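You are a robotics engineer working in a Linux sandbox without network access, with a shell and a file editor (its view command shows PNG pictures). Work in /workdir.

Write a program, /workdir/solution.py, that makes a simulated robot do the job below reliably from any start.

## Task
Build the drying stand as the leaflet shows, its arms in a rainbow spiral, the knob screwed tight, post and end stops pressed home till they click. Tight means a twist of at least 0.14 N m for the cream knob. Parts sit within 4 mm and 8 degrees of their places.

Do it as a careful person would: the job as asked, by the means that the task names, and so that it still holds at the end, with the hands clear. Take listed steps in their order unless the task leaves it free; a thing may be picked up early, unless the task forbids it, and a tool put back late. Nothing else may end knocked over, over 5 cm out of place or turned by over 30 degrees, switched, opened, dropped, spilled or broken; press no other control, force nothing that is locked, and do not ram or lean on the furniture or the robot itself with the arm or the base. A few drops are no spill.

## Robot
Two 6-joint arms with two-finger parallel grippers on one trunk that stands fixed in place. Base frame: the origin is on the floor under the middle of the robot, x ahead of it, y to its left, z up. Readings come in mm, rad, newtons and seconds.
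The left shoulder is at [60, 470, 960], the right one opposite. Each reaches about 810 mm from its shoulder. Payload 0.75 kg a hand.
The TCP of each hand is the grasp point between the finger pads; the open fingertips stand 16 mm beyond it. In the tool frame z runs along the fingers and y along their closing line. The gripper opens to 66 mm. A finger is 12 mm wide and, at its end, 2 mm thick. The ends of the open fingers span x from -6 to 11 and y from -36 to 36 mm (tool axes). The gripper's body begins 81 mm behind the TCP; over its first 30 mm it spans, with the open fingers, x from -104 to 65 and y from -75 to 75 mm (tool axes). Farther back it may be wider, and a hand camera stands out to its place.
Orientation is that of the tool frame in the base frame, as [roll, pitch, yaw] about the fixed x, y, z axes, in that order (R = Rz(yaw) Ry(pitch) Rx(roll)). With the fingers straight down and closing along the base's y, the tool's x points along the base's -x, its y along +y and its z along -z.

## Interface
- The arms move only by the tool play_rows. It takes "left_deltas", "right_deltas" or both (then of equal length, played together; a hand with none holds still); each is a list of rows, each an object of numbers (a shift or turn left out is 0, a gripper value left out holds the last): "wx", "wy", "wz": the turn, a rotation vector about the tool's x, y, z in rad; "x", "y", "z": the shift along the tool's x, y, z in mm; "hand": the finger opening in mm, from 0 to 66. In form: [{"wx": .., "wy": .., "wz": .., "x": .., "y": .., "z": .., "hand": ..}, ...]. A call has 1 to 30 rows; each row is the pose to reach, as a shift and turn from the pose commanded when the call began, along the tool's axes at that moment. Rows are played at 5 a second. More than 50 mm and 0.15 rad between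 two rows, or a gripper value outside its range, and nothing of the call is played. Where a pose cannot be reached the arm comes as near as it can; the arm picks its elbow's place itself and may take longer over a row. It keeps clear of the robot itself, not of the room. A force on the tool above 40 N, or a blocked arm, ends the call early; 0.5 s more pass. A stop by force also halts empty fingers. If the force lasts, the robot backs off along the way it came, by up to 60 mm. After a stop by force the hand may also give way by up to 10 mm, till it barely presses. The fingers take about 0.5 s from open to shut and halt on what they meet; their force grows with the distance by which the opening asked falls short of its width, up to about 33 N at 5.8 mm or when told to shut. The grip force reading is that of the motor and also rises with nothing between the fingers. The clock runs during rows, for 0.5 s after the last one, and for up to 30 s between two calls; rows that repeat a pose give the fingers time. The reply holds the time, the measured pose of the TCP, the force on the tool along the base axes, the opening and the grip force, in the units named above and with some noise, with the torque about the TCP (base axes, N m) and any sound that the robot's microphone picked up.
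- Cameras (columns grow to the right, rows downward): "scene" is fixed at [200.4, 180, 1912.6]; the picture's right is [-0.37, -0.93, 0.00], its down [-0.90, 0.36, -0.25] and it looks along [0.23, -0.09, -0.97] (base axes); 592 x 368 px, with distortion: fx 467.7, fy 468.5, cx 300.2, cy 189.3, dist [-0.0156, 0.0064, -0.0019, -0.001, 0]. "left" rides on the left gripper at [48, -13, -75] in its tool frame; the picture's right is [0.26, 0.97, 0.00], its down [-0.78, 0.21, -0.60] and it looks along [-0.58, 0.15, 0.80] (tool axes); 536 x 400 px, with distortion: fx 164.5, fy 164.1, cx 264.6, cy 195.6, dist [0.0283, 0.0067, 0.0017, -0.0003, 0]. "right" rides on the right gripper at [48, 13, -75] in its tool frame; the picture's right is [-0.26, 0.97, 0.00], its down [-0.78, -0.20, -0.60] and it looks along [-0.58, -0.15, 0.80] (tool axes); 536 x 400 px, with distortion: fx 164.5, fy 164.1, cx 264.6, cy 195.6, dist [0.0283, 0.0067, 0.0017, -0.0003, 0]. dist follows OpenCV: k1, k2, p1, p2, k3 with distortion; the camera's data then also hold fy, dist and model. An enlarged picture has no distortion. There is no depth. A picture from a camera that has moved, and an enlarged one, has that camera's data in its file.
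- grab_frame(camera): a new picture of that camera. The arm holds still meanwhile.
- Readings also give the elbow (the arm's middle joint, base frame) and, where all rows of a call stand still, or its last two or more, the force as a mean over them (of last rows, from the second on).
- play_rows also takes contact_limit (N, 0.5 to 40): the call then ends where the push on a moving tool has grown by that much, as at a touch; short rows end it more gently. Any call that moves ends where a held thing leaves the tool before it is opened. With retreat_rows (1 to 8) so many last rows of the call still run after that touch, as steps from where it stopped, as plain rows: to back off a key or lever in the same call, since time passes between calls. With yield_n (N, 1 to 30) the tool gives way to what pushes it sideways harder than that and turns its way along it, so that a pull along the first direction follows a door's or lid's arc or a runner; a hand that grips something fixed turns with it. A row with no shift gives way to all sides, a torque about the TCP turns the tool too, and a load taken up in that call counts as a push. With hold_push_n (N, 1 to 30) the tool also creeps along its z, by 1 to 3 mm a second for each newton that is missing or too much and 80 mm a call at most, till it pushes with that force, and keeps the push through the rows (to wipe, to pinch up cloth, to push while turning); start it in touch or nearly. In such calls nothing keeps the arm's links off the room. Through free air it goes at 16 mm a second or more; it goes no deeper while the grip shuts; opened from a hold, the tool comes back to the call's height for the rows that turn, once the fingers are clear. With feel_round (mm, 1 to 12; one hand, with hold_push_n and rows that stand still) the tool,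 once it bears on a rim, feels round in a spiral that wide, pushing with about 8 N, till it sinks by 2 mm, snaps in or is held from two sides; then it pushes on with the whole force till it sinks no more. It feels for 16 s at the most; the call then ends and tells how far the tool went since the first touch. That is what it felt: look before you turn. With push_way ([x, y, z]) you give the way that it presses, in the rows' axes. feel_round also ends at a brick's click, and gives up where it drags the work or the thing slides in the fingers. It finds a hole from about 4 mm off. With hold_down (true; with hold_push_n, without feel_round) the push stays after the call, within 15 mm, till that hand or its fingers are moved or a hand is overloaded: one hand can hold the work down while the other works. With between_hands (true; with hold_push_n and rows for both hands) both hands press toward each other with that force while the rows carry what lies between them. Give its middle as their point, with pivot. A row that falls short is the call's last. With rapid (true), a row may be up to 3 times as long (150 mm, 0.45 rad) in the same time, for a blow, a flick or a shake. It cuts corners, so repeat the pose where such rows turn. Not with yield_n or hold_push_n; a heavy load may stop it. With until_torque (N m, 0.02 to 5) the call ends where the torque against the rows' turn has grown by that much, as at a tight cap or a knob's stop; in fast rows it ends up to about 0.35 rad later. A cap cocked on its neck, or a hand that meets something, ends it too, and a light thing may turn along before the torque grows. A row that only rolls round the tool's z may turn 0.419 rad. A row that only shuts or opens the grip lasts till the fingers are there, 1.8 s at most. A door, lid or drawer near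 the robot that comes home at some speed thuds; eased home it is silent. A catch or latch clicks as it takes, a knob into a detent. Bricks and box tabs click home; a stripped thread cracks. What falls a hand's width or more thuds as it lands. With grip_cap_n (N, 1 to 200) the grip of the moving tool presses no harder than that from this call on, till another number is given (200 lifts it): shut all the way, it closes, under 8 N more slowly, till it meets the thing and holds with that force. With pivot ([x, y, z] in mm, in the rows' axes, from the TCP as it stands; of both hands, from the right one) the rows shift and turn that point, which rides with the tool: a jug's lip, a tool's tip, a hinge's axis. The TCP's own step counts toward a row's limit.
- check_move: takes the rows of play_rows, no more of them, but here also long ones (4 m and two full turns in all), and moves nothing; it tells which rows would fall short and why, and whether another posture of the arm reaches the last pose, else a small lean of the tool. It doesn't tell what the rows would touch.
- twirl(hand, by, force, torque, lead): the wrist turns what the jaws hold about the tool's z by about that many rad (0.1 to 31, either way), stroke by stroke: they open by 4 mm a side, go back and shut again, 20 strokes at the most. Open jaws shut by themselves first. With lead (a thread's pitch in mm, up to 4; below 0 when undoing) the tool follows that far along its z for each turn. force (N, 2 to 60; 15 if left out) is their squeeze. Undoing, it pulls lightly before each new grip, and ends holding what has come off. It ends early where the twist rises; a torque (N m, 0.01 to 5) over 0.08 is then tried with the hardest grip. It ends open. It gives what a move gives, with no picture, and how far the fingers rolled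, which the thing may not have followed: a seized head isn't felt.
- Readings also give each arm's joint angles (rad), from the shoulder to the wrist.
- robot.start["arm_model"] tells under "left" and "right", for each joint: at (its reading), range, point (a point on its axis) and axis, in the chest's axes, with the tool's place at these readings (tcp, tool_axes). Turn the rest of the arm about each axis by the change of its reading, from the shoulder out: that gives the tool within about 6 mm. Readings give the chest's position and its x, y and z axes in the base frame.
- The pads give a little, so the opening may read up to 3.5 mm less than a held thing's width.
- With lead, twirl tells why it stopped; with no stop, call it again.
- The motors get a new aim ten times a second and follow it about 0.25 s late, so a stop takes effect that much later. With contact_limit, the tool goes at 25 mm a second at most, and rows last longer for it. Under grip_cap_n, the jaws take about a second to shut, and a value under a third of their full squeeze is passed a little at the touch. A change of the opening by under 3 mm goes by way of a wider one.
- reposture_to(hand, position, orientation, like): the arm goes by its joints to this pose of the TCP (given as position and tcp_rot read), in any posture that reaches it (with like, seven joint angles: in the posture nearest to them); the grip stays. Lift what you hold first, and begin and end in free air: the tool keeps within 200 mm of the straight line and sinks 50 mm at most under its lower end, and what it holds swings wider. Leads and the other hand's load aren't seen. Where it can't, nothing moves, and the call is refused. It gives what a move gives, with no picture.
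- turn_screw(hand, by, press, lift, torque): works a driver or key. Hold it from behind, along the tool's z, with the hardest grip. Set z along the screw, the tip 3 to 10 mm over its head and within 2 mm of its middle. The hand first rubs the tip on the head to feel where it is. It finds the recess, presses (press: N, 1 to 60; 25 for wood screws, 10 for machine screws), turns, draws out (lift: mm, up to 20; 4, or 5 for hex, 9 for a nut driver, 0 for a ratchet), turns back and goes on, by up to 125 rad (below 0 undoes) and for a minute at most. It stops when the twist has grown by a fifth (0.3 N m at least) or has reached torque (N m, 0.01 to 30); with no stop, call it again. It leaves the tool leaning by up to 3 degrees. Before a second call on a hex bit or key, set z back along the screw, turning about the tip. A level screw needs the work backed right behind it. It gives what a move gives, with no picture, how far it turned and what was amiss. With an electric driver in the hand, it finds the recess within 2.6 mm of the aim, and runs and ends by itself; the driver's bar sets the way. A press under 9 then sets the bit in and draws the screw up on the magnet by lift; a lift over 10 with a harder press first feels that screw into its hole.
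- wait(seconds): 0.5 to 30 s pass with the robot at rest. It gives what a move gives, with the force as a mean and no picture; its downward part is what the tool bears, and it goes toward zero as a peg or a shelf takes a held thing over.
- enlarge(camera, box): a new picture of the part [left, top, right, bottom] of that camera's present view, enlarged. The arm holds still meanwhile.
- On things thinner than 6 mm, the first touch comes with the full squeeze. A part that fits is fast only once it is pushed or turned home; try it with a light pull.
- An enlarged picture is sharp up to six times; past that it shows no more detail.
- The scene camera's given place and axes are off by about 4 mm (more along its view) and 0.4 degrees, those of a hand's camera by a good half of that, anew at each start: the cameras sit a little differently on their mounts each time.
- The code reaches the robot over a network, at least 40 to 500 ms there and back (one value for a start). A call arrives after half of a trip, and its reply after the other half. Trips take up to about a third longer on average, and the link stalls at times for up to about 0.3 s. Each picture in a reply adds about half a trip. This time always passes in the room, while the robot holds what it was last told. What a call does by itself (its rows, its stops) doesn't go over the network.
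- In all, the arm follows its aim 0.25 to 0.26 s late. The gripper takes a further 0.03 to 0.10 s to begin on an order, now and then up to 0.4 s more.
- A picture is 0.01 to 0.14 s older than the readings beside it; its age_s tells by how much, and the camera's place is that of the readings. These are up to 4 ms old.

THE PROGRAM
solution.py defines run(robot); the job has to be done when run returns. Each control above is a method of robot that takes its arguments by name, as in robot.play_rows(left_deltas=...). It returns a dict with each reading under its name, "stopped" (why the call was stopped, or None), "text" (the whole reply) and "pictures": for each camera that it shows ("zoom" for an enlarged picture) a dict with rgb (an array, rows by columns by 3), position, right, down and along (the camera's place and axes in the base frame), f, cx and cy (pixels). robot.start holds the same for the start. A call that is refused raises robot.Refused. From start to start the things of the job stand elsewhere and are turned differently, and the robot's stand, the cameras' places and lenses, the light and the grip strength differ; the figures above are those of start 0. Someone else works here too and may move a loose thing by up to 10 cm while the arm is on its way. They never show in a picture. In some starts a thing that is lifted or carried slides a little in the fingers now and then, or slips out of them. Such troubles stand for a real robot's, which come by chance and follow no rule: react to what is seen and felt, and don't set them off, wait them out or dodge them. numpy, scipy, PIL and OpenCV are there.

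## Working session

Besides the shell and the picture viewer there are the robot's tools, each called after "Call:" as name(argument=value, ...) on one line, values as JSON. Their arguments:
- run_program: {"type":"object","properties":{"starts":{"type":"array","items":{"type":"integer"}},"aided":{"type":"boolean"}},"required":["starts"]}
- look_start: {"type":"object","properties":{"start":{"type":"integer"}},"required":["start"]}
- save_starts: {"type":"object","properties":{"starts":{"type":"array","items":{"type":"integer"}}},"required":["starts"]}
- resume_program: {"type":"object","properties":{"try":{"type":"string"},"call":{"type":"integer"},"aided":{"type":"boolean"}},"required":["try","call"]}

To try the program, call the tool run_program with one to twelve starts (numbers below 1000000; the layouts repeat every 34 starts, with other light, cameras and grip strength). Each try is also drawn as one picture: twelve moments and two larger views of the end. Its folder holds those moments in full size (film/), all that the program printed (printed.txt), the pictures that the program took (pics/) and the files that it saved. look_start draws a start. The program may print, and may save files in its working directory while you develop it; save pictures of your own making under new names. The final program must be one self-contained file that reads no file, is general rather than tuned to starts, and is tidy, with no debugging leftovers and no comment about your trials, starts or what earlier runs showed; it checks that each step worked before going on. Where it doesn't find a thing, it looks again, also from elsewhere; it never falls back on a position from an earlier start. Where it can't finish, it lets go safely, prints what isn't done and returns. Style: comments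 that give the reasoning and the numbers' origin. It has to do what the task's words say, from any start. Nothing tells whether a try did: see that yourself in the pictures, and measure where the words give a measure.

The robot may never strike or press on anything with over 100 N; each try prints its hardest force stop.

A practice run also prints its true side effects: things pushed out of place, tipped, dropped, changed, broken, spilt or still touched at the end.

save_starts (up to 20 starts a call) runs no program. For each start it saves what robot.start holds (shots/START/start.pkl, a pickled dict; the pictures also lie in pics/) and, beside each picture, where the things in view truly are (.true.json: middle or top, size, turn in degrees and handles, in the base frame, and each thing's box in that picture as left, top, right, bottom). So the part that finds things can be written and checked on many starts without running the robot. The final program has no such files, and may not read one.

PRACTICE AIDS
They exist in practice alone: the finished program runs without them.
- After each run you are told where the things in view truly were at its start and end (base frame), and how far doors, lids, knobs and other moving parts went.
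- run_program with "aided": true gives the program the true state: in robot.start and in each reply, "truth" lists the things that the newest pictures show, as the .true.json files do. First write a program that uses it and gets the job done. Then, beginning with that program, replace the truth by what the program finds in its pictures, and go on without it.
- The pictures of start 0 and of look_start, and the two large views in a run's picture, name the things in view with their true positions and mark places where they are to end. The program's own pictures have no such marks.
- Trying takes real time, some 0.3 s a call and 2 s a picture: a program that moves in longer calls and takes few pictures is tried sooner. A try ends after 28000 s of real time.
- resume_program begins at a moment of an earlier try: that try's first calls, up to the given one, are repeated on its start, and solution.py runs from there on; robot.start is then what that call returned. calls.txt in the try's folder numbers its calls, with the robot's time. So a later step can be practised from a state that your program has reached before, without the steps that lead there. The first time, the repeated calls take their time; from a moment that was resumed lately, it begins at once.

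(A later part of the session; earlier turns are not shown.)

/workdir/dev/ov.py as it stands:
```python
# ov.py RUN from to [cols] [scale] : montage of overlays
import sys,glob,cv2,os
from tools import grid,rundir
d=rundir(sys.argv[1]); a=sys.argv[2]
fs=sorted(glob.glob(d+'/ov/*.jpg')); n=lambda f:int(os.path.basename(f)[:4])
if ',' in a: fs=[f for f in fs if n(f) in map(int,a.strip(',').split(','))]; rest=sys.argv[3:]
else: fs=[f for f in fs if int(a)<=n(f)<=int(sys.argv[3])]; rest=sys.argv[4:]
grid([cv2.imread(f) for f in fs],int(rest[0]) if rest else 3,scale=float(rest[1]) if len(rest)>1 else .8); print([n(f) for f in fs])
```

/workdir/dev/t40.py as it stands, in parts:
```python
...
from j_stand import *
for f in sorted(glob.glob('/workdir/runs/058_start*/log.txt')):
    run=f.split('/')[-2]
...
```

```bash
cd /workdir; cat src/f_world.py; cat src/a_geometry.py; cat dev/script.py; cat dev/harness.py; cat build.py; cat src/head.txt
```

```text
from e_finding import *

# ------------------------------------------------------ what lies where
FLAT, FLIPPED, LYING = np.eye(4), turn(0, np.pi), turn(1, np.pi / 2)
# The ways a thing may lie: its pose over the floor, the height of its clearest outline from
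# above, and the headings to try (degrees: step and range). The first way is the usual one.
RESTS = {
    "foot": [(FLAT, 10, 1, 1)],
    "dish": [(FLAT, 20, 1, 1), (shift(z=18) @ FLIPPED, 14, 1, 1)],
    "arm": [(FLAT, 14, 3, 360), (shift(z=19) @ FLIPPED, 20, 3, 360), (shift(z=13) @ turn(0, np.pi / 2), 20, 3, 360)],
    "cradle": [(FLAT, 3, 1.5, 180)],
    "post": [(shift(z=7) @ LYING, 14, 2, 360)],
    "sleeve": [(FLAT, 60, 1, 1), (shift(z=13) @ LYING, 14, 6, 180)],
    "knob": [(FLAT, 20, 1, 1), (shift(z=16.5) @ LYING, 14, 10, 360)],
    "collar": [(FLAT, 10, 1, 1)],
    "stop": [(FLAT, 20, 1, 1), (shift(z=9.5) @ LYING, 10, 10, 360)],
}
IN_CRADLE = shift(-100.3, 0, 18.6) @ LYING
STOPS = [f"{colour} arm's stop" for colour in HUES]
SURE = 0.55  # share of a part's outline that must lie on edges for it to be found
SEEN = 0.4  # and for it to count as being where it was expected; anything else gives about 0.2


class Part:
    def __init__(self, name, kind):
        self.name, self.kind = name, kind
        self.pose, self.state = None, "lost"  # or "loose", "held", "fitted"

    @property
    def shape(self):
        return SHAPES[self.kind]

    @property
    def middle(self):
        return carry(self.pose, self.shape.middle)[0]


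def refine(views, things, frame, spread, search=None, others=(), rounds=6):
    """Fit one motion to all the things (shape, pose); spread and search are along the frame's axes.
    Returns the motion, and the share of the outlines on edges in all pictures and in the last."""
    cameras = inv(np.array([view.pose() for view in views]))[:, None]
    shapes, poses = zip(*things, *others)
    poses, moving = np.array(poses), np.arange(len(poses))[:, None, None] < len(things)
    back = np.linalg.inv(frame)  # in full, or rounding errors would grow from fit to fit

    def motion(x):
        return frame @ twist(x) @ back

    x, hits, counts = fit(views, shapes, lambda x: cameras @ np.where(moving, motion(x) @ poses, poses),
                          np.array(spread, float), search, rounds, wanted=len(things))
    return motion(x), hits.sum() / max(counts.sum(), 25), hits[-1].sum() / max(counts[-1].sum(), 25)


def best_of(views, things, motions, frame, spread, search, others=()):
    """Refine the things' pose after each of these motions, till one fits well. Earlier ones are likelier."""
    best = FLAT, -1, -1
    for start in motions:
        motion, share, last = refine(views, [(shape, start @ pose) for shape, pose in things], start @ frame,
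                                     spread, search, others)
        if share > best[1] + 0.06:
            best = motion @ start, share, last
        if best[1] > 0.6:
            break
    return best


def spiral(step, rings):
    """Level shifts on a grid, the smallest first."""
    steps = sorted(itertools.product(range(-rings, rings + 1), repeat=2), key=np.linalg.norm)
    return shift(*np.transpose(steps) * step)


def best_views(views, point, count=8):
    """The pictures that show this place largest and from above."""
    def worth(view):
        camera = view.pose()
        near = carry(inv(camera), point)[0]
        pixel = view.pixels(near)
        if near[2] < 20 or not view.within(pixel, 10) or not view.open_area[int(pixel[1]), int(pixel[0])]:
            return 0
        return view.focal[0] * (camera[2, 3] - point[2]) / np.dot(near, near)
    return sorted([v for v in views if worth(v) > 0], key=worth)[-count:]


class World:
    """The mat and the parts, as last seen."""

    def __init__(self):
        kinds = {**{kind: kind for kind in RESTS if kind not in ("arm", "stop")},
                 **dict.fromkeys(HUES, "arm"), **dict.fromkeys(STOPS, "stop")}
        self.parts = {name: Part(name, kind) for name, kind in kinds.items()}
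        self.mat, self.scenery = None, Scenery()

    def inside_mat(self, x, y):
        """How far a place is within the mat's edge; below zero outside."""
        back = inv(self.mat)
        return np.minimum(*[MAT_SIZE[k] / 2 - np.abs(back[k, 0] * x + back[k, 1] * y + back[k, 3]) for k in (0, 1)])

    def floor(self, x, y):
        if self.mat is None:
            return MAT_TOP + 0 * x
        return np.where(self.inside_mat(x, y) > 0, MAT_TOP, TABLE_TOP)

    def others(self, *parts, around=None):
        """Shape and pose of all things but these that lie or stand somewhere known."""
        return [(p.shape, p.pose) for p in self.parts.values() if p not in parts and p.state in ("loose", "fitted")
                and (around is None or np.linalg.norm(p.middle - around) < 120 + p.shape.radius)]

    def taken(self, shape, pose):
        """Would a thing there share room with a part that is known already?"""
        inwards = shape.middle - shape.edges[::3, :3]
        points = carry(pose, shape.edges[::3, :3] + 5 * inwards / np.linalg.norm(inwards, axis=1)[:, None])
        return any(np.mean(other.distance(carry(inv(place), points)) < 0) > 0.15
                   for other, place in self.others(around=carry(pose, shape.middle)[0]))

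    def guesses(self, kind, views, top, maps, ways):
        """Rough poses for a part of this kind, the likeliest first."""
        cradle = self.parts["cradle"]
        if kind == "post" and cradle.state == "loose":
            yield from (cradle.pose @ turn(2, way) @ IN_CRADLE for way in (0, np.pi))
        for rest, height, step, span in RESTS[kind][ways]:
            if height not in maps:
                maps[height] = top.edges(views, height)
            for score, pose in top.matches(maps[height], SHAPES[kind], rest, height, np.arange(0, span, step) * DEG):
                if score > 0.15:
                    yield shift(z=self.floor(*carry(pose, SHAPES[kind].middle)[0, :2])) @ pose

    def checked(self, shape, pose, views):
        """Fit a guess to the pictures, flat as guessed and then free to lean. Returns share and pose."""
        middle = carry(pose, shape.middle)[0]
        near, others = best_views(views, middle), self.others(around=middle)
        if not near:
            return 0, pose
        best, tip = (0, pose), 4 / shape.radius
        # Before the mat is known the arms' errors are too, so that heights and tilts mean little.
        for leaning in (True,) if self.mat is None else (False, True):
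            motion, share, _ = refine(near, [(shape, pose)], shift(*middle),
                                      [5, 5, 4, 2 * tip, 2 * tip, 0.1] if leaning else [5, 5, 1.5, 1e-3, 1e-3, 0.1],
                                      [2, 2, 2, tip, tip, 0.02] if leaning else [2, 2, 1, 0, 0, 0.02], others, 5)
            if self.mat is None or share > best[0] + 0.04 and abs(carry(motion, middle)[0, 2] - middle[2]) < 5 + 3 * leaning:
                best = share, motion @ pose
            if best[0] > 0.7 or self.mat is None or abs(self.inside_mat(*middle[:2])) > shape.radius + 3:
                break  # only across the mat's edge may a part lean
        near = best_views(views, carry(best[1], POST_LENGTH * UP)[0], 4)
        if shape is SHAPES["post"] and near:  # its two ends differ by the stud alone
            stud = refine(near, [(SHAPES["stud"], best[1])], best[1] @ shift(z=POST_LENGTH), [1, 1, 1, 1e-3, 1e-3, 1e-3])[1]
            note("stud", best[0], stud)  # dev
            return best[0] + 0.3 * (stud - 0.5), best[1]
        return best

    def search(self, views, kinds=RESTS, region=WHOLE_TABLE, sure=SURE):
        """Look for the lost parts of these kinds: big ones first, and the usual way of lying first."""
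        top, maps = TopView(region, self.floor), {}
        for ways, kind in itertools.product((slice(0, 1), slice(1, None)), kinds):
            shape, lost = SHAPES[kind], [p for p in self.parts.values() if p.kind == kind and p.state == "lost"]
            found = []
            for pose in self.guesses(kind, views, top, maps, ways) if lost else ():
                if not self.taken(shape, pose):
                    found.append(self.checked(shape, pose, views))
                good = sum(f[0] > sure for f in found) >= len(lost)
                if (len(found) >= 2 * len(lost) + (3 if good else 14)
                        or sum(f[0] > 0.7 for f in found) >= len(lost) + (kind == "post")):
                    break
            for share, pose in sorted(found, key=lambda f: -f[0]):
                if share > sure and lost and not self.taken(shape, pose):
                    part = self.parts[colour_of(views, pose)] if kind == "arm" else lost[0]
                    if part in lost:
                        lost.remove(part)
                        self.found(part, pose)
                        note("found", part.name, share, pose[:3, 3], lean(pose) / DEG)  # dev
                elif share > 0.42: note("rejected", kind, share, pose[:3, 3])  # dev

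    def found(self, part, pose):
        if part.kind == "sleeve" and lean(pose) > 45 * DEG and pose[0, 2] > 0:
            pose = pose @ shift(z=60) @ FLIPPED  # either end will do as its top; the nearer is easier
        part.pose, part.state = pose, "loose"
        if self.mat is not None:
            place = carry(inv(self.mat), part.middle)[0]
            self.scenery.gaps += [place + 20 * UP] * int(self.scenery.distance(place) < 30)

    def find_mat(self, views):
        top = TopView(WHOLE_TABLE)
        headings = np.arange(-12, 12.1, 0.5) * DEG
        mat = shift(z=MAT_TOP) @ top.matches(top.edges(views, 0), SHAPES["mat"], FLAT, 0, headings)[0][1]
        self.mat = refine(views, [(SHAPES["mat"], mat)], mat, [8, 8, 0.01, 1e-5, 1e-5, 0.02],
                          [3, 3, 0, 0, 0, 0.005])[0] @ mat

    def calibrate(self, arms, views, slack):
        """Fit the arms' errors to the parts that lie flat, well within the mat or well off it."""
        flat = [p for p in self.parts.values() if p.state == "loose" and lean(p.pose) < 6 * DEG
                and np.ptp(self.floor(*carry(p.pose, p.shape.edges[:, :3])[:, :2].T)) == 0]
        if len(flat) < 4:
            raise Trouble("too few parts are in sight")
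        poses = [shift(*p.pose[:2, 3], self.floor(*p.middle[:2])) @ turn(2, heading(p.pose)) for p in flat]
        for part, pose in zip(flat, align_finely(arms, views, [p.shape for p in flat], poses, slack)):
            part.pose = pose

    def take_stock(self, arms, views):
        """From the first pictures: the arms' errors, by the big parts, and then all that lies there."""
        align_roughly(arms, views)
        self.search(views, ["foot", "dish", "arm"], sure=0.3)
        self.calibrate(arms, views, 2.0)
        self.calibrate(arms, views, 0.7)
        self.find_mat(views)
        for part in self.parts.values():
            part.state = "lost"
        self.search(views)
        self.calibrate(arms, views, 0.4)


def colour_of(views, pose):
    """The colour of the arm that lies there, from the hues along its bar."""
    points = carry(pose, [(x, 0, 8) for x in range(20, 105, 5)])
    colours = []
    for view in best_views(views, carry(pose, SHAPES["arm"].middle)[0]):
        pixels = view.pixels(carry(inv(view.pose()), points))
        columns, rows = pixels[view.within(pixels)].round().astype(int).T
        colours.append(view.rgb[rows, columns][view.open_area[rows, columns] > 0])
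    hue, saturation, _ = hue_and_depth(np.concatenate(colours)[None])
    mean = np.angle(np.sum(saturation * np.exp(1j * hue * DEG)), deg=True)
    return min(HUES, key=lambda name: abs(wrap(mean - HUES[name], 360)))
import contextlib
import functools
import itertools
import re

import cv2
import numpy as np
from scipy.optimize import linear_sum_assignment
from scipy.spatial import ConvexHull
from scipy.spatial.distance import cdist
from scipy.spatial.transform import Rotation

DEG = np.pi / 180
UP = np.array([0.0, 0.0, 1.0])

from devlog import note  # dev


class Trouble(Exception):
    """A step did not work out; the caller looks again and tries anew."""


# ------------------------------------------------------------------ poses
# A pose is a 4 x 4 matrix (mm). These helpers also take stacks of poses.

def turn(axis, angle):
    """The pose that turns about x (0), y (1) or z (2)."""
    angle = np.asarray(angle, float)
    pose = np.tile(np.eye(4), angle.shape + (1, 1))
    i, j = (axis + 1) % 3, (axis + 2) % 3
    pose[..., i, i] = pose[..., j, j] = np.cos(angle)
    pose[..., j, i] = np.sin(angle)
    pose[..., i, j] = -np.sin(angle)
    return pose


def shift(x=0.0, y=0.0, z=0.0):
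    pose = np.tile(np.eye(4), np.broadcast(x, y, z).shape + (1, 1))
    pose[..., 0, 3], pose[..., 1, 3], pose[..., 2, 3] = x, y, z
    return pose


def inv(pose):
    back = np.swapaxes(pose, -1, -2).copy()
    back[..., 3, :3] = 0
    back[..., :3, 3] = -(back[..., :3, :3] @ pose[..., :3, 3:])[..., 0]
    return back


def carry(pose, points):
    """Points given in the pose's own frame, in the outer frame."""
    return np.atleast_2d(points) @ np.swapaxes(pose[..., :3, :3], -1, -2) + pose[..., None, :3, 3]


def twist(six):
    """The pose for a shift and a rotation vector."""
    pose = shift(*six[:3])
    pose[:3, :3] = cv2.Rodrigues(np.array(six[3:], float))[0]
    return pose


def untwist(pose):
    return np.concatenate([pose[..., :3, 3], Rotation.from_matrix(pose[..., :3, :3]).as_rotvec()], -1)


def heading(pose):
    return np.arctan2(pose[1, 0], pose[0, 0])


def lean(pose):
    return np.arccos(np.clip(pose[2, 2], -1, 1))


def wrap(angle, period=2 * np.pi):
    return (angle + period / 2) % period - period / 2


def pointing(bearing, tilt, roll=0.0):
    """Fingers down, then swung by tilt towards the bearing. With no roll, the camera is behind them."""
    return turn(2, bearing) @ turn(1, np.pi - np.asarray(tilt)) @ turn(2, roll)
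from harness import *
FROM='067'
def script(job):
    LIMIT[0]=5400
    job.work(); note('UNDONE',job.undone())
import os,sys,pickle,glob,time,traceback,re
os.environ.setdefault('OMP_NUM_THREADS','1')
import devlog
from devlog import note
from j_stand import *
from tools import draw
class Spy:
    def __init__(s,r): s.r=r; s.start=r.start; s.Refused=r.Refused; s.last=r.start; s.truth=None; s.full=False
    def __getattr__(s,n):
        f=getattr(s.r,n)
        def g(**k):
            devlog.CALLS[0]+=1
            if time.time()-T0[0]>LIMIT[0]: raise KeyboardInterrupt('dev time limit')
            try: rep=f(**k)
            except s.r.Refused as e: note('REFUSED',n,e); raise
            if 'clock' in rep: s.last=rep
            if rep.get('truth'): s.truth=rep['truth']
            t=rep.get('text','')
            extra=[l for l in t.split('\n') if re.search('sound|heard|click|thud|crack|microphone|short|body|as near',l,re.I)]
            if s.full: note('TEXT',t)
            elif rep.get('stopped') or extra: note('REPLY',(rep.get('stopped') or '').split(';')[0],*extra)
            return rep
        return g
def attach(job,r):
    job.robot=r
    if r is not None: job.mishaps=(Trouble,r.Refused,ValueError)
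    for h in job.hands: h.robot=r
def checkpoint(job,label):
    r=job.robot; rep=r.wait(seconds=.5); attach(job,None); job.mishaps=None
    key=np.r_[rep['clock'],rep['right_position'],rep['left_position']]
    name=f"/workdir/dev/ck/{os.path.basename(os.getcwd())}_{devlog.CALLS[0]}"
    np.save(name+'.npy',key); pickle.dump((job,devlog.CALLS[0]),open(name+'.pkl','wb')); attach(job,r)
    note('CHECKPOINT',label,'clock',rep['clock'],'real',round(time.time()-T0[0]))
T0=[0]; LIMIT=[3000]
def picture(view,items,label):
    os.makedirs('ov',exist_ok=True)
    cv2.imwrite(f'ov/{devlog.CALLS[0]:04d}.jpg',draw(view,items,mask=False,text=f'{devlog.CALLS[0]} {label}'),[cv2.IMWRITE_JPEG_QUALITY,92])
    pickle.dump((view.arm.side,view.arm.errors,view.arm.mount,{k:v for k,v in view.__dict__.items() if k in('size','focal','centre','distortion','q')},view.arm.opening,cv2.imencode('.png',view.rgb)[1],[([k for k,v in SHAPES.items() if v is s][0],p) for s,p in items]),open(f'ov/{devlog.CALLS[0]:04d}.pkl','wb'))
def save(label,views):
    pickle.dump([(v.arm.side,v.arm.errors,v.arm.mount,{k:x for k,x in v.__dict__.items() if k in('size','focal','centre','distortion','q')},v.arm.opening,cv2.imencode('.png',v.rgb)[1],[]) for v in views],open(f'{label}_{devlog.CALLS[0]}.pkl','wb'))
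def run(robot):
    T0[0]=time.time(); devlog.OUT[0]=open('log.txt','w'); devlog.CALLS[0]=0
    note.picture,note.save,note.checkpoint=picture,save,checkpoint
    r=Spy(robot)
    try:
        if robot.start['clock']>0:
            s=robot.start; key=np.r_[s['clock'],s['right_position'],s['left_position']]
            n=os.getcwd().split('_')[-1]; import script
            f=max((f for f in glob.glob(f'/workdir/dev/ck/{script.FROM}_{n}_*.npy') if np.load(f)[0]<key[0]+.6),key=lambda f:np.load(f)[0])
            job,devlog.CALLS[0]=pickle.load(open(f[:-3]+'pkl','rb')); attach(job,r); job.__class__=Builder
            note('RESUMED',f,np.abs(np.load(f)-key).sum())
        else: job=Builder(r)
        import script; script.script(job)
    except BaseException as e:
        note(traceback.format_exc()); print('EXC',repr(e)[:200])
    note('END real',round(time.time()-T0[0]),'clock',r.last['clock'])
"""Concatenate src/a..j into one file, without the dev lines."""
import glob,re,sys
out=[]
for f in sorted(glob.glob('/workdir/src/[a-j]_*.py')):
    s=''.join(l for l in open(f) if not l.rstrip().endswith('# dev') and not re.match(r'from [a-j]_\w+ import \*',l))
    out.append(s.strip('\n'))
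s=open('/workdir/src/head.txt').read()+'\n\n\n'.join(out)+'\n'
s=re.sub(r'\n{4,}','\n\n\n',s)
open(sys.argv[1] if len(sys.argv)>1 else '/workdir/solution.py','w').write(s)
"""Builds the drying stand: foot, post, dish, sleeve, six arms in a rainbow spiral, collar, knob, six stops.

The hands' cameras find the parts by fitting their outlines to the edges in the pictures; the same
fit tells how far the arms' readings are off. The foot is slid to a place that the right hand can
work all round, and that hand builds the stand. The left hand passes over what lies out of its reach.
Each step is checked by eye, ear or touch, and tried anew from what is then seen if it has failed.
"""
```

```bash
cd /workdir; grep "TROUBLE\|UNDONE\|END real" runs/067_*/log.txt | cut -c1-190 | sed 's#runs/##; s#/log.txt##' | awk '{k=$1; n[k]++; if(n[k]<=14) print}' | head -120
```

```text
067_start11: 262 TROUBLE the dish is not where it was
067_start11: 447 TROUBLE the green is not where it was
067_start11: 484 TROUBLE the green doesn't go in
067_start11: 555 TROUBLE the purple is not where it was
067_start11: 587 TROUBLE the purple doesn't go in
067_start11:1150 TROUBLE the blue arm's stop doesn't go in
067_start11:1226 UNDONE []
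067_start11:1226 END real 3226 clock 1880.30
067_start14: 408 TROUBLE the orange doesn't go in
067_start14: 425 TROUBLE the right hand was stopped: stopped in row 5 (right hand): the force on the tool changed by as much as was asked; the commanded pose now lies on the row
067_start14: 502 TROUBLE the green is out of reach
067_start14: 503 TROUBLE the green is out of reach
067_start14: 503 TROUBLE the green is out of reach
067_start14: 503 TROUBLE the green is out of reach
067_start14: 503 TROUBLE the green is out of reach
067_start14: 503 TROUBLE the green is out of reach
067_start14: 505 UNDONE ['the green is not in its place', 'the blue is not in its place', 'the purple is not in its place', 'the collar is not in its place', 'the knob is not in
067_start14: 505 END real 1064 clock 888.60
067_start18: 224 TROUBLE the seat of the post is not where it was
067_start18: 463 TROUBLE the right hand was stopped: stopped in row 4 (right hand): the force on the tool changed by as much as was asked; the commanded pose now lies on the row
067_start18: 486 TROUBLE the orange sticks on its way down
067_start18: 491 TROUBLE the seat of the orange is not where it was
067_start18: 496 TROUBLE Traceback (most recent call last):
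067_start18: 503 TROUBLE the stand is not to be seen
067_start18: 509 TROUBLE the stand is not to be seen
067_start18: 518 UNDONE ['the orange is not in its place', 'the yellow is not in its place', 'the green is not in its place', 'the blue is not in its place', 'the purple is not 
067_start18: 518 END real 978 clock 778.30
067_start19: 326 TROUBLE Traceback (most recent call last):
067_start19: 386 TROUBLE the right hand was stopped: stopped in row 8 (right hand): the force on the tool changed by as much as was asked; the commanded pose now lies on the row
067_start19: 402 TROUBLE the right hand was stopped: stopped in row 7 (right hand): the force on the tool changed by as much as was asked; the commanded pose now lies on the row
067_start19: 442 TROUBLE the orange is not where it was
067_start19: 486 TROUBLE the right hand was stopped: stopped in row 9 (right hand): the force on the tool changed by as much as was asked; the commanded pose now lies on the row
067_start19: 504 TROUBLE the right hand was stopped: stopped in row 9 (right hand): the force on the tool changed by as much as was asked; the commanded pose now lies on the row
067_start19: 524 TROUBLE the yellow is out of reach
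067_start19: 525 TROUBLE the yellow is out of reach
067_start19: 525 TROUBLE the yellow is out of reach
067_start19: 525 TROUBLE the yellow is out of reach
067_start19: 525 TROUBLE the yellow is out of reach
067_start19: 525 TROUBLE the yellow is out of reach
067_start19: 527 UNDONE ['the yellow is not in its place', 'the green is not in its place', 'the blue is not in its place', 'the purple is not in its place', 'the collar is not 
067_start19: 527 END real 1016 clock 767.90
067_start2: 192 TROUBLE the post doesn't go in
067_start2: 600 TROUBLE the fingers missed the collar
067_start2: 603 TROUBLE the collar is not where it was
067_start2:    job.work(); note('UNDONE',job.undone())
067_start2:1619 END real 5402 clock 2697.10
067_start5: 391 TROUBLE the right hand was stopped: stopped in row 10 (right hand): the force on the tool changed by as much as was asked; the commanded pose now lies on the row
067_start5: 406 TROUBLE the right hand was stopped: stopped in row 8 (right hand): the force on the tool changed by as much as was asked; the commanded pose now lies on the row'
067_start5: 609 TROUBLE the purple sits too high
067_start5: 872 TROUBLE Traceback (most recent call last):
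067_start5: 904 TROUBLE the yellow arm's stop is not where it was
067_start5: 921 TROUBLE the yellow arm's stop is out of reach
067_start5: 922 TROUBLE the yellow arm's stop is out of reach
067_start5: 922 TROUBLE the yellow arm's stop is out of reach
067_start5: 922 TROUBLE the yellow arm's stop is out of reach
067_start5:1133 TROUBLE the yellow arm's stop is out of reach
067_start5:1133 TROUBLE the yellow arm's stop is out of reach
067_start5:1133 TROUBLE the yellow arm's stop is out of reach
067_start5:1133 TROUBLE the yellow arm's stop is out of reach
067_start5:1133 TROUBLE the yellow arm's stop is out of reach
067_start5:1133 TROUBLE the yellow arm's stop is out of reach
067_start5:1135 UNDONE ["the yellow arm's stop is not in its place"]
067_start5:1135 END real 3004 clock 2164.80
067_start6: 184 TROUBLE the seat of the post is not where it was
067_start6: 201 TROUBLE the seat of the post is not where it was
067_start6: 507 TROUBLE the right hand was stopped: stopped in row 8 (right hand): the force on the tool changed by as much as was asked; the commanded pose now lies on the row'
067_start6: 559 TROUBLE the blue is not where it was
067_start6: 642 TROUBLE the blue is out of reach
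067_start6: 642 TROUBLE the blue is out of reach
067_start6: 642 TROUBLE the blue is out of reach
067_start6: 642 TROUBLE the blue is out of reach
067_start6: 642 TROUBLE the blue is out of reach
067_start6: 644 UNDONE ['the blue is not in its place', 'the purple is not in its place', 'the collar is not in its place', 'the knob is not in its place', "the red arm's stop i
067_start6: 644 END real 1388 clock 1101.00
067_start7: 382 TROUBLE the right hand was stopped: stopped in row 8 (right hand): the force on the tool changed by as much as was asked; the commanded pose now lies on the row'
067_start7: 447 TROUBLE the green slipped from the fingers
067_start7: 497 TROUBLE the right hand was stopped: stopped in row 5 (right hand): the force on the tool changed by as much as was asked; the commanded pose now lies on the row'
067_start7: 519 TROUBLE the green sticks on its way down
067_start7: 524 TROUBLE the seat of the green is not where it was
067_start7: 577 TROUBLE the blue is not where it was
067_start7: 900 TROUBLE Traceback (most recent call last):
067_start7: 976 TROUBLE the yellow arm's stop doesn't go in
067_start7: 983 TROUBLE the seat of the yellow arm's stop is not where it was
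067_start7:1066 TROUBLE the green arm's stop doesn't go in
067_start7:1354 UNDONE []
067_start7:1354 END real 3304 clock 2124.10
067_start8: 116 TROUBLE the foot slipped from the fingers
067_start8: 201 TROUBLE the post doesn't go in
067_start8: 310 TROUBLE the sleeve is not where it was
067_start8: 570 TROUBLE the purple is out of reach
067_start8: 571 TROUBLE the purple is out of reach
067_start8: 571 TROUBLE the purple is out of reach
067_start8: 571 TROUBLE the purple is out of reach
067_start8: 571 TROUBLE the purple is out of reach
067_start8: 571 TROUBLE the purple is out of reach
067_start8: 573 UNDONE ['the purple is not in its place', 'the collar is not in its place', 'the knob is not in its place', "the red arm's stop is not in its place", "the orange
067_start8: 573 END real 1076 clock 856.60
```

```bash
cd /workdir; cat kt; cat lg; ./kt 067_start2 1 | head -150 | cut -c1-200
```

```text
#!/usr/bin/env python3
import sys,re
out=[];first=True
for l in open(f'/workdir/runs/{sys.argv[1]}/log.txt'):
    t=l.replace('[',' ').replace(']',' ').split()
    if len(t)<2 or not t[0].isdigit() or int(t[0])<int(sys.argv[2]) or len(sys.argv)>3 and int(t[0])>int(sys.argv[3]): continue
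    if t[1]=='knob': out.append(f'\n{t[0]} K({t[3]} {t[4]} {t[5]})'); first=True
    elif t[1]=='tighten': out.append((f'T@{t[2]} ' if first else '')+f'{float(t[4]):.0f}'); last=t[2]; first=False
    elif t[1]=='stroke': out.append(f'S{t[2][0]} q{t[3]} M{t[4]} op{t[8]}')
    elif t[1]=='reseat': out.append('R')
    elif t[1]=='REPLY' and 'heard' in l: out.append('<'+l.split('heard:')[1].strip()+'>')
    elif t[1]=='pinched': out.append('PINCH')
    elif t[1]=='TROUBLE': out.append('!'+' '.join(t[2:8]))
print(' '.join(out))
#!/bin/bash
# lg RUN_start from to
grep -v "   move\|settle\|RESYNC\|lookout\|CHECKPOINT" /workdir/runs/$1/log.txt | awk -v a=$2 -v b=$3 '$1>=a && $1<=b' | cut -c1-${4:-125}
!the post doesn't go in <snap> !the fingers missed the collar !the collar is not where it 
675 K(-1.1 0.5 6.3) SF q2.69 M0.06 op31.10 
683 K(-1.4 0.2 5.3) SF q2.69 M0.08 op30.80 
692 K(-1.3 0.4 4.2) SF q2.70 M0.08 op31.50 
700 K(-1.4 0.4 3.2) SF q2.69 M0.08 op31.50 
709 K(-1.3 0.6 2.2) SF q2.69 M0.09 op31.10 
718 K(-1.1 0.4 1.0) SF q2.69 M0.10 op31.10 
727 K(-1.2 0.7 -0.1) SF q2.70 M0.08 op31.10 
736 K(-1.3 0.4 -1.3) SF q2.70 M0.09 op31.10 
744 K(-1.3 0.5 -2.0) ST q-2.21 M-0.19 op30.10 
756 K(-1.1 0.5 -2.0) T@-2.68 10 11 5 14 16 6 15 18 <snap> PINCH <pop, snap> PINCH 
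867 K(0.3 -0.1 -1.9) <snap> R 
880 K(-0.8 0.6 -1.9) T@-2.68 -1 -1 -1 0 3 0 -1 -2 2 0 -1 1 
902 K(-1.0 0.8 -1.9) <pop> ST q0.33 M-0.08 op31.10 
912 K(-0.5 -0.1 -2.3) <snap> R <pop> 
921 K(-0.8 0.7 -2.3) <snap> T@-2.68 0 3 6 1 -4 -4 -6 0 1 3 6 7 <pop> 
942 K(-0.9 0.7 -2.2) <snap> T@-2.70 -1 2 6 12 8 4 10 5 7 6 4 -1 4 0 -8 -8 -10 -5 0 0 -5 0 5 10 15 6 8 11 13 12 <pop> 
981 K(-1.1 0.6 -2.3) <snap> T@-2.69 1 1 10 8 10 6 5 6 5 4 6 -11 -9 -8 -5 0 4 6 6 0 4 3 5 9 10 17 16 21 <pop> 
1020 K(-0.7 0.2 -2.4) <snap> R <pop> 
1030 K(-0.6 0.6 -2.5) <snap> T@-2.68 1 11 5 3 0 0 -3 -2 -4 0 3 5 10 7 15 16 10 22 <pop> <snap> PINCH 
1124 K(0.3 -0.2 -1.4) <snap> R <pop> 
1135 K(-0.6 0.7 -2.5) <snap> T@-2.69 -2 0 2 10 13 8 9 8 5 2 2 4 -8 -4 -13 -6 -8 -2 1 1 -2 -1 1 -5 4 1 1 12 10 14 <pop> 
1179 K(-0.6 0.3 -2.4) <snap> R <pop> 
1192 K(-0.8 0.9 -2.3) <snap> T@-2.69 -2 13 10 7 12 8 9 6 3 7 5 10 6 8 8 1 3 6 10 11 13 5 12 14 14 21 16 13 16 <pop> <snap> PINCH 
1286 K(-0.0 -0.9 -1.4) <snap> R <pop> 
1292 K(1.0 0.1 -2.4) <snap> T@-2.67 2 5 4 7 4 2 -3 4 2 -3 3 3 <pop> 
1312 K(0.3 0.5 -2.4) <snap> <pop> ST q-1.96 M-0.06 op31.80 
1320 K(0.0 0.5 -2.3) <snap> R <pop> 
1328 K(-0.1 1.0 -2.3) <snap> T@-2.70 4 4 6 9 10 10 9 9 12 11 6 4 6 6 7 -2 3 6 6 13 9 12 -3 0 -11 11 11 13 10 13 <pop> 
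1369 K(-0.3 1.0 -2.3) <snap> T@-2.69 -2 -3 -4 6 3 4 4 4 1 3 2 3 <pop> 
1391 K(-0.3 0.8 -2.4) <snap> <pop> ST q-2.25 M-0.08 op31.10 
1401 K(-0.1 -0.0 -2.4) <snap> R <pop> 
1408 K(-0.1 0.7 -2.6) <snap> T@-2.68 -4 9 6 4 3 4 5 2 5 11 7 3 -11 -7 -5 2 0 3 12 5 10 13 9 14 16 14 24 13 27 <pop> <snap> PINCH 
1501 K(0.1 -0.2 -1.3) <snap> R <pop> 
1507 K(-0.6 1.0 -2.4) <snap> T@-2.67 10 10 8 6 8 7 7 5 7 7 5 3 6 6 6 -1 5 3 8 12 9 16 10 16 9 3 7 15 <pop> <snap> PINCH 
1597 K(0.4 -0.1 -1.2) <snap> R <pop> 
1603 K(-0.5 0.8 -2.4) <snap> T@-2.69 1 7 10 10 9 7 7 8 7
```

```bash
cd /workdir; ./lg 067_start19 370 505 150 | grep -v "look_at\|fetch\|closed\|base " | head -90; echo; ./lg 067_start18 450 490 150| grep -v "look_at\|fetch\|closed\|base "
```

```text
 372   hold red 0.75 [0.1 -0.4 0.1 -0.0 -0.2 -0.0] 7.70
 375   hold red 0.79 [-0.7 1.1 0.5 -0.1 0.5 0.2] 7.70
 378   hold red 0.79 [0.4 -0.1 -0.0 0.4 -0.3 0.1] 7.70
 381    enter [-1.1 0.7 -2.2] [0.3 -0.1 -1.5] [1.4 -0.6 1.9]
 382    enter [0.2 0.9 -11.3] [2.6 -1.5 0.9] [-5.7 2.7 -1.5]
 383    lower [-1.1 0.7 96.3] [-3.3 3.6 -0.3] [8.2 -4.2 1.3]
 384    lower [0.5 -0.1 88.5] [-1.0 0.1 -2.3] [3.2 -1.7 2.1]
 385 REPLY stopped in row 8 (right hand): the force on the tool changed by as much as was asked
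 386 TROUBLE the right hand was stopped: stopped in row 8 (right hand): the force on the tool changed by as much as was asked; the commanded pose now 
 390   hold red 0.80 [-0.0 0.2 -0.1 0.4 0.5 0.2] 7.70
 393   hold red 0.80 [0.0 0.2 0.1 0.1 0.2 0.1] 7.70
 396    enter [-2.5 1.1 -1.3] [1.5 -0.6 -1.7] [-1.1 0.2 1.7]
 397    enter [1.0 -0.1 -8.1] [3.6 -1.5 1.2] [-7.2 4.1 -3.3]
 398    lower [-0.6 0.9 98.8] [-3.1 1.3 0.1] [8.3 -2.7 0.1]
 399    lower [0.5 0.4 90.0] [-0.3 0.2 -0.4] [4.9 -1.7 1.4]
 400    lower [1.2 -0.0 67.4] [-1.1 0.5 -7.9] [-1.9 0.2 3.5]
 401 REPLY stopped in row 7 (right hand): the force on the tool changed by as much as was asked
 402 TROUBLE the right hand was stopped: stopped in row 7 (right hand): the force on the tool changed by as much as was asked; the commanded pose now 
 406   hold red 0.79 [-0.2 0.0 -0.2 -0.5 1.2 0.2] 7.70
 409   hold red 0.79 [0.2 0.0 -0.1 0.5 -0.1 -0.0] 7.70
 412    enter [-1.7 1.7 -1.2] [1.1 -0.2 -1.0] [0.9 -1.8 2.9]
 413    enter [-0.7 1.5 -8.4] [1.8 -1.1 0.6] [-5.7 1.7 -0.5]
 414    lower [-0.7 0.6 98.8] [-2.0 2.3 0.5] [6.2 -3.1 -0.6]
 415    lower [0.3 -0.4 85.7] [-0.7 0.3 -0.7] [3.1 -0.6 1.6]
 416    lower [0.4 -0.3 59.8] [-0.9 0.3 -5.2] [-2.2 0.3 3.4]
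 417    lower [0.6 -0.3 23.3] [-1.1 0.5 -4.4] [-2.1 1.1 3.6]
 418    lower [0.9 -0.3 0.9] [-0.8 0.3 -4.0] [-0.7 2.0 3.9]
 422   seated [-0.1 0.2 1.3 -0.1 2.1 -0.4]
 422 STEP orange
 434   hold orange 0.76 [0.7 0.3 1.2 0.5 0.0 -0.0] 7.70
 437   hold orange 0.66 [1.4 -0.5 -2.1 -0.1 -1.1 1.8] 7.70
 442   alone 0.33
 442 TROUBLE the orange is not where it was
 454 found orange 0.80 [430.6 21.8 736.5] 0.07
 471   hold orange 0.79 [-0.2 1.7 0.8 0.5 0.8 -0.7] 7.70
 474   hold orange 0.81 [-0.4 -1.5 -0.9 -0.2 -0.6 0.5] 7.70
 477   hold orange 0.81 [0.0 -0.3 0.1 0.1 -0.0 -0.0] 7.70
 480    enter [1.2 0.1 1.9] [-0.7 -0.3 2.4] [7.7 -2.2 0.7]
 481    enter [0.7 0.3 -5.0] [-0.9 0.7 0.5] [-1.5 0.1 1.8]
 482    lower [1.5 0.0 86.0] [-2.9 0.7 0.6] [8.6 -2.3 1.6]
 483    lower [2.2 -0.6 79.1] [-0.1 0.0 0.0] [7.2 -0.8 4.3]
 484    lower [2.5 -2.1 65.1] [-1.4 0.9 -16.2] [-7.6 3.2 12.6]
 485 REPLY stopped in row 9 (right hand): the force on the tool changed by as much as was asked
 486 TROUBLE the right hand was stopped: stopped in row 9 (right hand): the force on the tool changed by as much as was asked; the commanded pose now 
 490   hold orange 0.82 [-1.9 -0.0 -0.8 -0.9 13.5 -0.3] 7.70
 493   hold orange 0.83 [0.0 0.1 0.0 -0.1 0.0 0.0] 7.70
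 496    enter [1.1 0.1 2.1] [-0.2 -0.6 1.1] [8.2 -1.5 0.9]
 497    enter [1.1 0.8 1.2] [-0.4 -0.0 -0.3] [2.0 -0.5 1.8]
 498    enter [0.1 1.0 -1.3] [-1.6 -0.1 -1.1] [1.2 0.3 2.2]
 499    enter [-0.6 -0.2 -4.8] [-2.5 0.4 -1.1] [-0.6 0.4 0.6]
 500    lower [-0.3 -0.3 90.0] [-0.9 0.7 0.3] [3.8 -0.9 1.6]
 501    lower [-0.2 -0.3 75.6] [-0.0 -0.2 0.1] [-0.4 0.3 2.8]
 502    lower [0.5 -0.7 52.7] [-0.5 0.4 -7.0] [-2.6 0.1 14.2]
 503 REPLY stopped in row 9 (right hand): the force on the tool changed by as much as was asked
 504 TROUBLE the right hand was stopped: stopped in row 9 (right hand): the force on the tool changed by as much as was asked; the commanded pose now 

 451   hold orange 0.67 [-0.4 0.4 0.1 0.2 0.0 -0.0] 7.80
 454    enter [-0.3 -0.6 3.2] [0.1 0.3 -0.0] [1.9 -1.1 1.8]
 455    enter [0.2 -0.6 0.1] [0.0 0.6 0.0] [-1.1 0.3 -0.3]
 456    enter [0.6 -0.8 -0.6] [-0.2 1.2 -0.2] [0.1 -0.3 2.1]
 457    enter [-1.5 0.5 -4.4] [0.8 0.9 -0.0] [-1.7 0.5 0.2]
 458    lower [-0.1 1.0 91.9] [-0.5 0.1 0.2] [5.9 -1.3 -0.1]
 459    lower [-0.1 0.0 78.5] [-0.0 0.1 -1.1] [1.5 -0.8 2.2]
 460    lower [0.1 -0.2 49.2] [-0.2 0.2 -0.8] [2.2 -0.4 2.6]
 461    lower [0.2 -0.3 11.1] [-0.2 0.1 -1.9] [1.8 -0.9 6.1]
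 462 REPLY stopped in row 4 (right hand): the force on the tool changed by as much as was asked
 463 TROUBLE the right hand was stopped: stopped in row 4 (right hand): the force on the tool changed by as much as was asked; the commanded pose now 
 467   hold orange 0.70 [0.3 -0.3 -0.2 -0.5 0.1 -0.1] 7.80
 470   hold orange 0.67 [0.3 -0.1 0.5 -0.1 -0.6 -0.2] 7.80
 473    enter [0.9 -0.2 3.8] [-0.1 0.0 -0.2] [1.3 -0.6 2.0]
 474    enter [0.0 -0.0 0.5] [-1.5 0.2 -1.0] [0.7 -0.2 2.1]
 475    enter [-0.5 1.5 -1.3] [-1.1 -0.7 -1.4] [-0.5 1.0 0.6]
 476    enter [-2.0 1.1 -5.7] [0.5 -1.2 0.7] [-5.8 1.2 -1.1]
 477    lower [-1.0 -0.2 89.9] [0.0 0.1 0.0] [6.7 -1.1 0.2]
 478    lower [0.4 -0.5 76.9] [-1.9 0.2 -2.7] [2.1 -0.4 3.8]
 479    lower [0.4 -0.5 47.3] [-1.2 -0.4 -1.9] [1.6 -0.7 2.3]
 480    lower [1.4 -0.6 11.2] [-1.0 0.4 -4.6] [1.5 -2.3 11.5]
 481    lower [2.0 -0.7 10.9] [-1.2 -0.1 -14.0] [-1.3 -1.7 24.1]
 482    lower [2.1 -0.4 10.5] [-1.1 0.8 -13.8] [-3.3 0.5 24.1]
 483    lower [2.1 -0.9 10.9] [-1.8 0.4 -14.1] [-9.6 0.2 19.4]
 484    lower [1.9 -0.7 10.6] [-0.6 0.5 -13.8] [-11.3 2.3 21.4]
 485    lower [2.2 -1.2 10.6] [-2.7 0.7 -14.3] [-11.1 0.8 20.8]
 486 REPLY  heard: pop
 486 TROUBLE the orange sticks on its way down
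 488 REPLY  heard: thud, thud, thud
 490   hold orange 0.71 [-1.8 -0.2 0.8 -0.8 5.7 0.0] 7.80
```

```bash
cd /workdir; for s in 5 6 7 14; do echo == $s; grep -n "TROUBLE the right hand was stopped\|TROUBLE.*sticks" runs/067_start$s/log.txt | awk '{print $2}' | while read n; do ./lg 067_start$s $((n-9)) $((n+8)) 130 | grep "enter\|lower\|TROUBLE\|hold" | tail -9; echo; done; done; grep -A12 "Traceback" runs/067_start{19,5,7,18}/log.txt | grep -i "error\|Refused\|line" | cut -c1-220 | head -40
```

```text
== 5
 382   hold orange 0.71 [0.1 -0.1 0.6 -0.2 0.1 0.0] 7.80
 385    enter [-0.8 3.4 -2.3] [0.8 -0.5 -0.4] [0.6 -1.1 2.2]
 386    enter [-0.8 2.8 -12.2] [0.8 -2.6 0.3] [-6.1 3.0 -1.4]
 387    lower [-1.0 0.3 76.7] [-3.2 6.3 -0.0] [9.1 -6.0 1.8]
 388    lower [0.7 -0.4 68.4] [-0.8 0.4 -1.2] [2.3 -1.3 1.8]
 389    lower [1.0 -0.2 45.1] [-1.1 0.4 -7.1] [-3.8 1.8 4.7]
 391 TROUBLE the right hand was stopped: stopped in row 10 (right hand): the force on the tool changed by as much as was asked; th
 395   hold orange 0.70 [-0.1 0.3 -0.4 0.4 1.1 0.1] 7.80
 398   hold orange 0.72 [-0.3 -0.4 0.1 0.1 -0.2 -0.1] 7.80

 398   hold orange 0.72 [-0.3 -0.4 0.1 0.1 -0.2 -0.1] 7.80
 401    enter [0.1 3.9 -0.6] [0.6 -0.3 -1.1] [0.6 -1.0 1.7]
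 402    enter [0.3 3.6 -8.1] [1.8 -3.3 -0.8] [-6.5 2.9 -1.8]
 403    lower [-0.2 3.4 86.3] [-1.8 4.1 -1.0] [6.3 -4.4 5.3]
 404    lower [0.5 -0.8 72.6] [-0.8 0.3 0.3] [4.9 -2.1 0.8]
 406 TROUBLE the right hand was stopped: stopped in row 8 (right hand): the force on the tool changed by as much as was asked; the
 410   hold orange 0.75 [-0.3 0.1 -0.1 -0.1 3.4 0.1] 7.80
 413   hold orange 0.71 [0.2 -0.2 -0.3 0.2 -0.1 -0.1] 7.80

== 6
 500    enter [0.2 0.1 3.2] [-1.6 -0.1 -2.0] [0.5 0.0 1.3]
 501    enter [-0.2 -0.4 1.6] [0.2 0.2 -1.1] [-1.6 0.5 0.2]
 502    enter [-0.1 -0.2 -1.4] [0.3 0.1 -0.0] [-2.9 0.0 -0.7]
 503    enter [-0.1 -0.3 -4.2] [0.1 0.0 0.0] [-3.4 -0.1 -1.1]
 504    lower [2.8 -0.6 59.4] [-3.2 -0.0 -4.0] [2.1 -0.2 1.3]
 505    lower [3.5 0.1 47.9] [1.3 -3.3 0.2] [-5.5 2.1 2.4]
 507 TROUBLE the right hand was stopped: stopped in row 8 (right hand): the force on the tool changed by as much as was asked; the
 511   hold green 0.71 [0.6 -0.1 -0.0 -0.4 -4.4 -0.1] 7.80
 514   hold green 0.74 [0.2 -0.1 -0.1 -0.2 0.2 0.1] 7.80

== 7
 373   hold orange 0.68 [-0.7 -0.7 1.4 -1.2 1.6 0.3] 7.90
 376    enter [-1.0 2.7 -1.3] [0.5 -2.5 -1.7] [1.2 0.3 2.4]
 377    enter [0.2 2.1 -8.7] [1.2 -4.3 -0.4] [-9.1 3.3 -2.2]
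 378    lower [-0.8 0.9 83.4] [-3.3 7.1 -0.6] [9.0 -5.1 4.6]
 379    lower [0.6 -0.4 74.0] [-0.8 -0.4 0.0] [4.8 -0.8 2.3]
 380    lower [2.7 0.6 59.2] [0.7 -5.2 -9.2] [-3.7 2.3 13.3]
 382 TROUBLE the right hand was stopped: stopped in row 8 (right hand): the force on the tool changed by as much as was asked; the
 386   hold orange 0.69 [0.7 0.1 -3.0 -0.5 6.4 -0.0] 7.90
 389   hold orange 0.69 [0.0 -0.5 0.1 0.0 -0.2 0.1] 7.90

 490    enter [1.4 0.6 -1.1] [-1.5 -0.7 -0.3] [6.3 0.8 0.1]
 491    enter [0.0 -0.7 -1.4] [-1.5 0.1 -2.2] [0.9 0.2 0.1]
 492    enter [0.3 -0.9 -2.8] [-0.6 0.4 -1.5] [-1.4 0.3 1.2]
 493    enter [-1.8 -0.6 -6.4] [1.6 1.0 -0.2] [-5.4 -0.8 -1.5]
 494    lower [-1.6 -0.1 50.0] [0.1 0.4 3.0] [7.0 1.2 0.8]
 495    lower [-0.8 1.5 32.8] [-0.2 -0.7 -0.3] [2.2 0.3 5.1]
 497 TROUBLE the right hand was stopped: stopped in row 5 (right hand): the force on the tool changed by as much as was asked; the
 501   hold green 0.72 [2.4 0.5 -1.0 1.3 -9.8 -0.2] 7.90
 504   hold green 0.74 [0.3 -0.2 0.4 0.0 -0.0 0.1] 7.90

 513    lower [1.5 1.1 40.7] [-0.9 -0.7 -3.6] [-1.4 0.9 4.9]
 514    lower [3.5 1.9 24.8] [-2.5 -1.4 -14.4] [-6.0 0.0 22.4]
 515    lower [5.8 2.6 17.2] [-3.9 -1.8 -20.7] [-8.7 -0.1 29.3]
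 516    lower [8.0 9.7 17.3] [-0.6 -9.1 -17.3] [-15.3 5.4 23.1]
 517    lower [11.8 5.4 14.7] [-7.7 -0.6 -18.3] [-2.4 -0.5 23.1]
 518    lower [10.8 17.3 13.7] [-0.1 -15.3 -13.5] [-14.0 5.5 18.8]
 519 TROUBLE the green sticks on its way down
 523   hold green 0.63 [0.3 -0.6 -8.2 0.4 -7.5 1.6] 7.90
 524 TROUBLE the seat of the green is not where it was

== 14
 418    enter [0.2 -1.4 3.2] [-0.0 0.3 -0.2] [-0.5 -0.3 2.8]
 419    enter [-0.6 -0.7 0.7] [0.3 0.7 -0.1] [1.3 -0.4 3.1]
 420    enter [-0.5 -0.4 -2.6] [0.6 0.9 -0.0] [0.7 0.1 1.3]
 421    enter [0.1 -0.1 -5.8] [-0.2 1.4 -0.6] [-0.6 -1.2 1.5]
 422    lower [1.0 0.4 90.6] [-1.4 -1.1 -1.1] [-1.2 3.3 5.4]
 423    lower [1.0 1.6 76.1] [-1.0 -2.2 -0.2] [-0.9 2.9 5.4]
 425 TROUBLE the right hand was stopped: stopped in row 5 (right hand): the force on the tool changed by as much as was asked; the
 429   hold orange 0.67 [4.7 -2.0 2.7 -3.3 -13.3 2.5] 7.80
 432   hold orange 0.72 [-0.5 -0.4 -0.3 -0.1 -0.1 0.2] 7.80

runs/067_start19/log.txt-  File "/workdir/src/i_job.py", line 277, in persist
runs/067_start19/log.txt-  File "/workdir/src/j_stand.py", line 214, in mount
runs/067_start19/log.txt-  File "/workdir/src/i_job.py", line 156, in fetch
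runs/067_start19/log.txt-  File "/workdir/src/i_job.py", line 189, in call
runs/067_start19/log.txt-  File "/workdir/src/h_hand.py", line 95, in park
runs/067_start5/log.txt-  File "/workdir/src/i_job.py", line 277, in persist
runs/067_start5/log.txt-  File "/workdir/src/j_stand.py", line 404, in fit_stop
runs/067_start5/log.txt-  File "/workdir/src/j_stand.py", line 214, in mount
runs/067_start5/log.txt-  File "/workdir/src/i_job.py", line 157, in fetch
runs/067_start5/log.txt-  File "/workdir/src/h_hand.py", line 174, in take
runs/067_start7/log.txt-  File "/workdir/src/i_job.py", line 277, in persist
runs/067_start7/log.txt-  File "/workdir/src/j_stand.py", line 404, in fit_stop
runs/067_start7/log.txt-  File "/workdir/src/j_stand.py", line 214, in mount
runs/067_start7/log.txt-  File "/workdir/src/i_job.py", line 157, in fetch
runs/067_start7/log.txt-  File "/workdir/src/h_hand.py", line 174, in take
runs/067_start18/log.txt-  File "/workdir/src/i_job.py", line 277, in persist
runs/067_start18/log.txt-  File "/workdir/src/j_stand.py", line 206, in mount
runs/067_start18/log.txt-  File "/workdir/src/j_stand.py", line 354, in find_stand
runs/067_start18/log.txt-  File "/workdir/src/h_hand.py", line 125, in look_round
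runs/067_start18/log.txt-  File "/workdir/src/h_hand.py", line 32, in travel
```

```bash
cd /workdir; ./lg 067_start18 215 452 130 | grep "STEP\|seated\|lower\|TROUBLE\|press\|REPLY\|hold orange\|fetch" | tail -50; for f in 19 5 7 18; do grep -A25 "Traceback" runs/067_start$f/log.txt | grep -m1 -i "^[A-Za-z.]*Error\|^[A-Za-z_.]*Refused" | cut -c1-300; done
```

```text
 224 TROUBLE the seat of the post is not where it was
 246 REPLY  heard: snap
 246    lower [-0.7 -1.6 -0.3] [-0.5 -2.2 -2.0] [-1.1 2.0 6.8]
 250   seated [-0.1 -0.1 0.8 0.1 -0.0 -0.9]
 250 STEP dish
 250 fetch dish None ('left', np.float64(0.8))
 267 fetch dish 0.69 None
 302    lower [-1.1 1.0 168.7] [-3.1 -4.5 0.5] [7.9 1.1 -0.4]
 303    lower [1.2 0.5 158.1] [-1.0 0.3 -3.7] [0.4 -0.3 2.7]
 304    lower [1.6 0.1 135.3] [-1.2 -0.7 -7.3] [-3.3 0.4 4.0]
 305    lower [1.7 0.3 102.7] [-0.5 0.4 -7.0] [-5.3 -0.6 2.7]
 306    lower [1.9 0.3 68.8] [6.5 6.3 -0.4] [-10.8 -1.3 2.7]
 307    lower [-0.3 -1.4 25.5] [-0.3 1.3 -0.3] [2.0 0.8 1.2]
 308    lower [0.1 -1.3 -2.0] [2.0 0.3 -0.7] [-3.1 1.3 6.2]
 312   seated [-0.6 0.1 -0.4 -0.0 0.0 -2.6]
 312 STEP sleeve
 312 fetch sleeve None ('left', np.float64(0.9))
 329 fetch sleeve 2.08 None
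 357    lower [1.6 1.0 170.9] [-2.0 -0.3 -3.4] [0.0 0.2 2.5]
 358    lower [3.0 0.1 161.7] [-2.1 1.1 -4.9] [-3.0 0.9 7.8]
 359    lower [3.4 -1.7 137.6] [-1.3 1.8 -5.5] [-5.9 2.1 9.4]
 360    lower [3.6 0.0 100.0] [-1.3 -0.9 -2.4] [-5.3 2.3 6.3]
 361    lower [2.3 2.5 60.6] [-0.4 -2.4 -0.6] [-5.8 2.7 5.9]
 362    lower [2.2 2.7 19.6] [-0.9 -1.4 -0.3] [-0.9 -1.2 3.6]
 363    lower [2.8 2.0 -0.3] [-0.1 -0.8 -1.4] [-10.6 1.2 11.7]
 367   seated [-4.0 -0.5 0.6 -0.3 0.3 6.9]
 367 STEP red
 367 fetch red 0.43 None
 398    lower [-0.5 1.1 108.8] [-0.0 -0.3 -0.0] [3.3 -0.6 0.8]
 399    lower [0.3 0.1 95.9] [-0.7 0.3 -1.9] [1.8 0.3 2.0]
 400    lower [0.3 0.1 66.8] [-1.3 0.6 -2.4] [0.5 0.0 1.1]
 401    lower [0.6 0.1 28.1] [-0.8 0.4 -2.1] [1.8 -0.3 1.8]
 402    lower [1.2 -0.2 -0.5] [-1.3 0.4 -3.2] [0.1 -0.5 6.6]
 406   seated [-0.1 0.2 1.6 -0.1 1.1 0.4]
 406 STEP orange
 406 fetch orange None ('left', np.float64(2.0))
 419   hold orange 0.77 [-0.2 -0.5 -0.3 0.1 0.3 0.1] 7.80
 422   hold orange 0.76 [0.3 0.9 1.0 0.3 1.0 0.7] 7.80
 427 fetch orange 3.57 None
 444   hold orange 0.73 [0.1 1.3 -0.6 0.2 0.1 0.0] 7.80
 448   hold orange 0.69 [0.7 -1.4 -0.1 -0.2 -0.0 0.3] 7.80
 451   hold orange 0.67 [-0.4 0.4 0.1 0.2 0.0 -0.0] 7.80
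```

```bash
cd /workdir; ls runs | grep -o "^06[0-9]" | uniq -c; for r in 060 061 062 063 064 065 066; do echo $r $(cat runs/${r}_*/log.txt 2>/dev/null | grep -c "seated") $(cat runs/${r}_*/log.txt 2>/dev/null| grep -c "TROUBLE the right hand was stopped\|sticks"); done; cd dev; export PYTHONPATH=$PYTHONPATH:/workdir/src; python3 ov.py 067_start18 467,470,490 2>&1 | tail -2
```

```text
      1 060
      1 061
      1 062
      1 063
      1 064
      1 065
      1 066
      9 067
060 0 0
061 0 0
062 0 0
063 0 0
064 0 0
065 0 0
066 0 0
[467, 470, 490]
```

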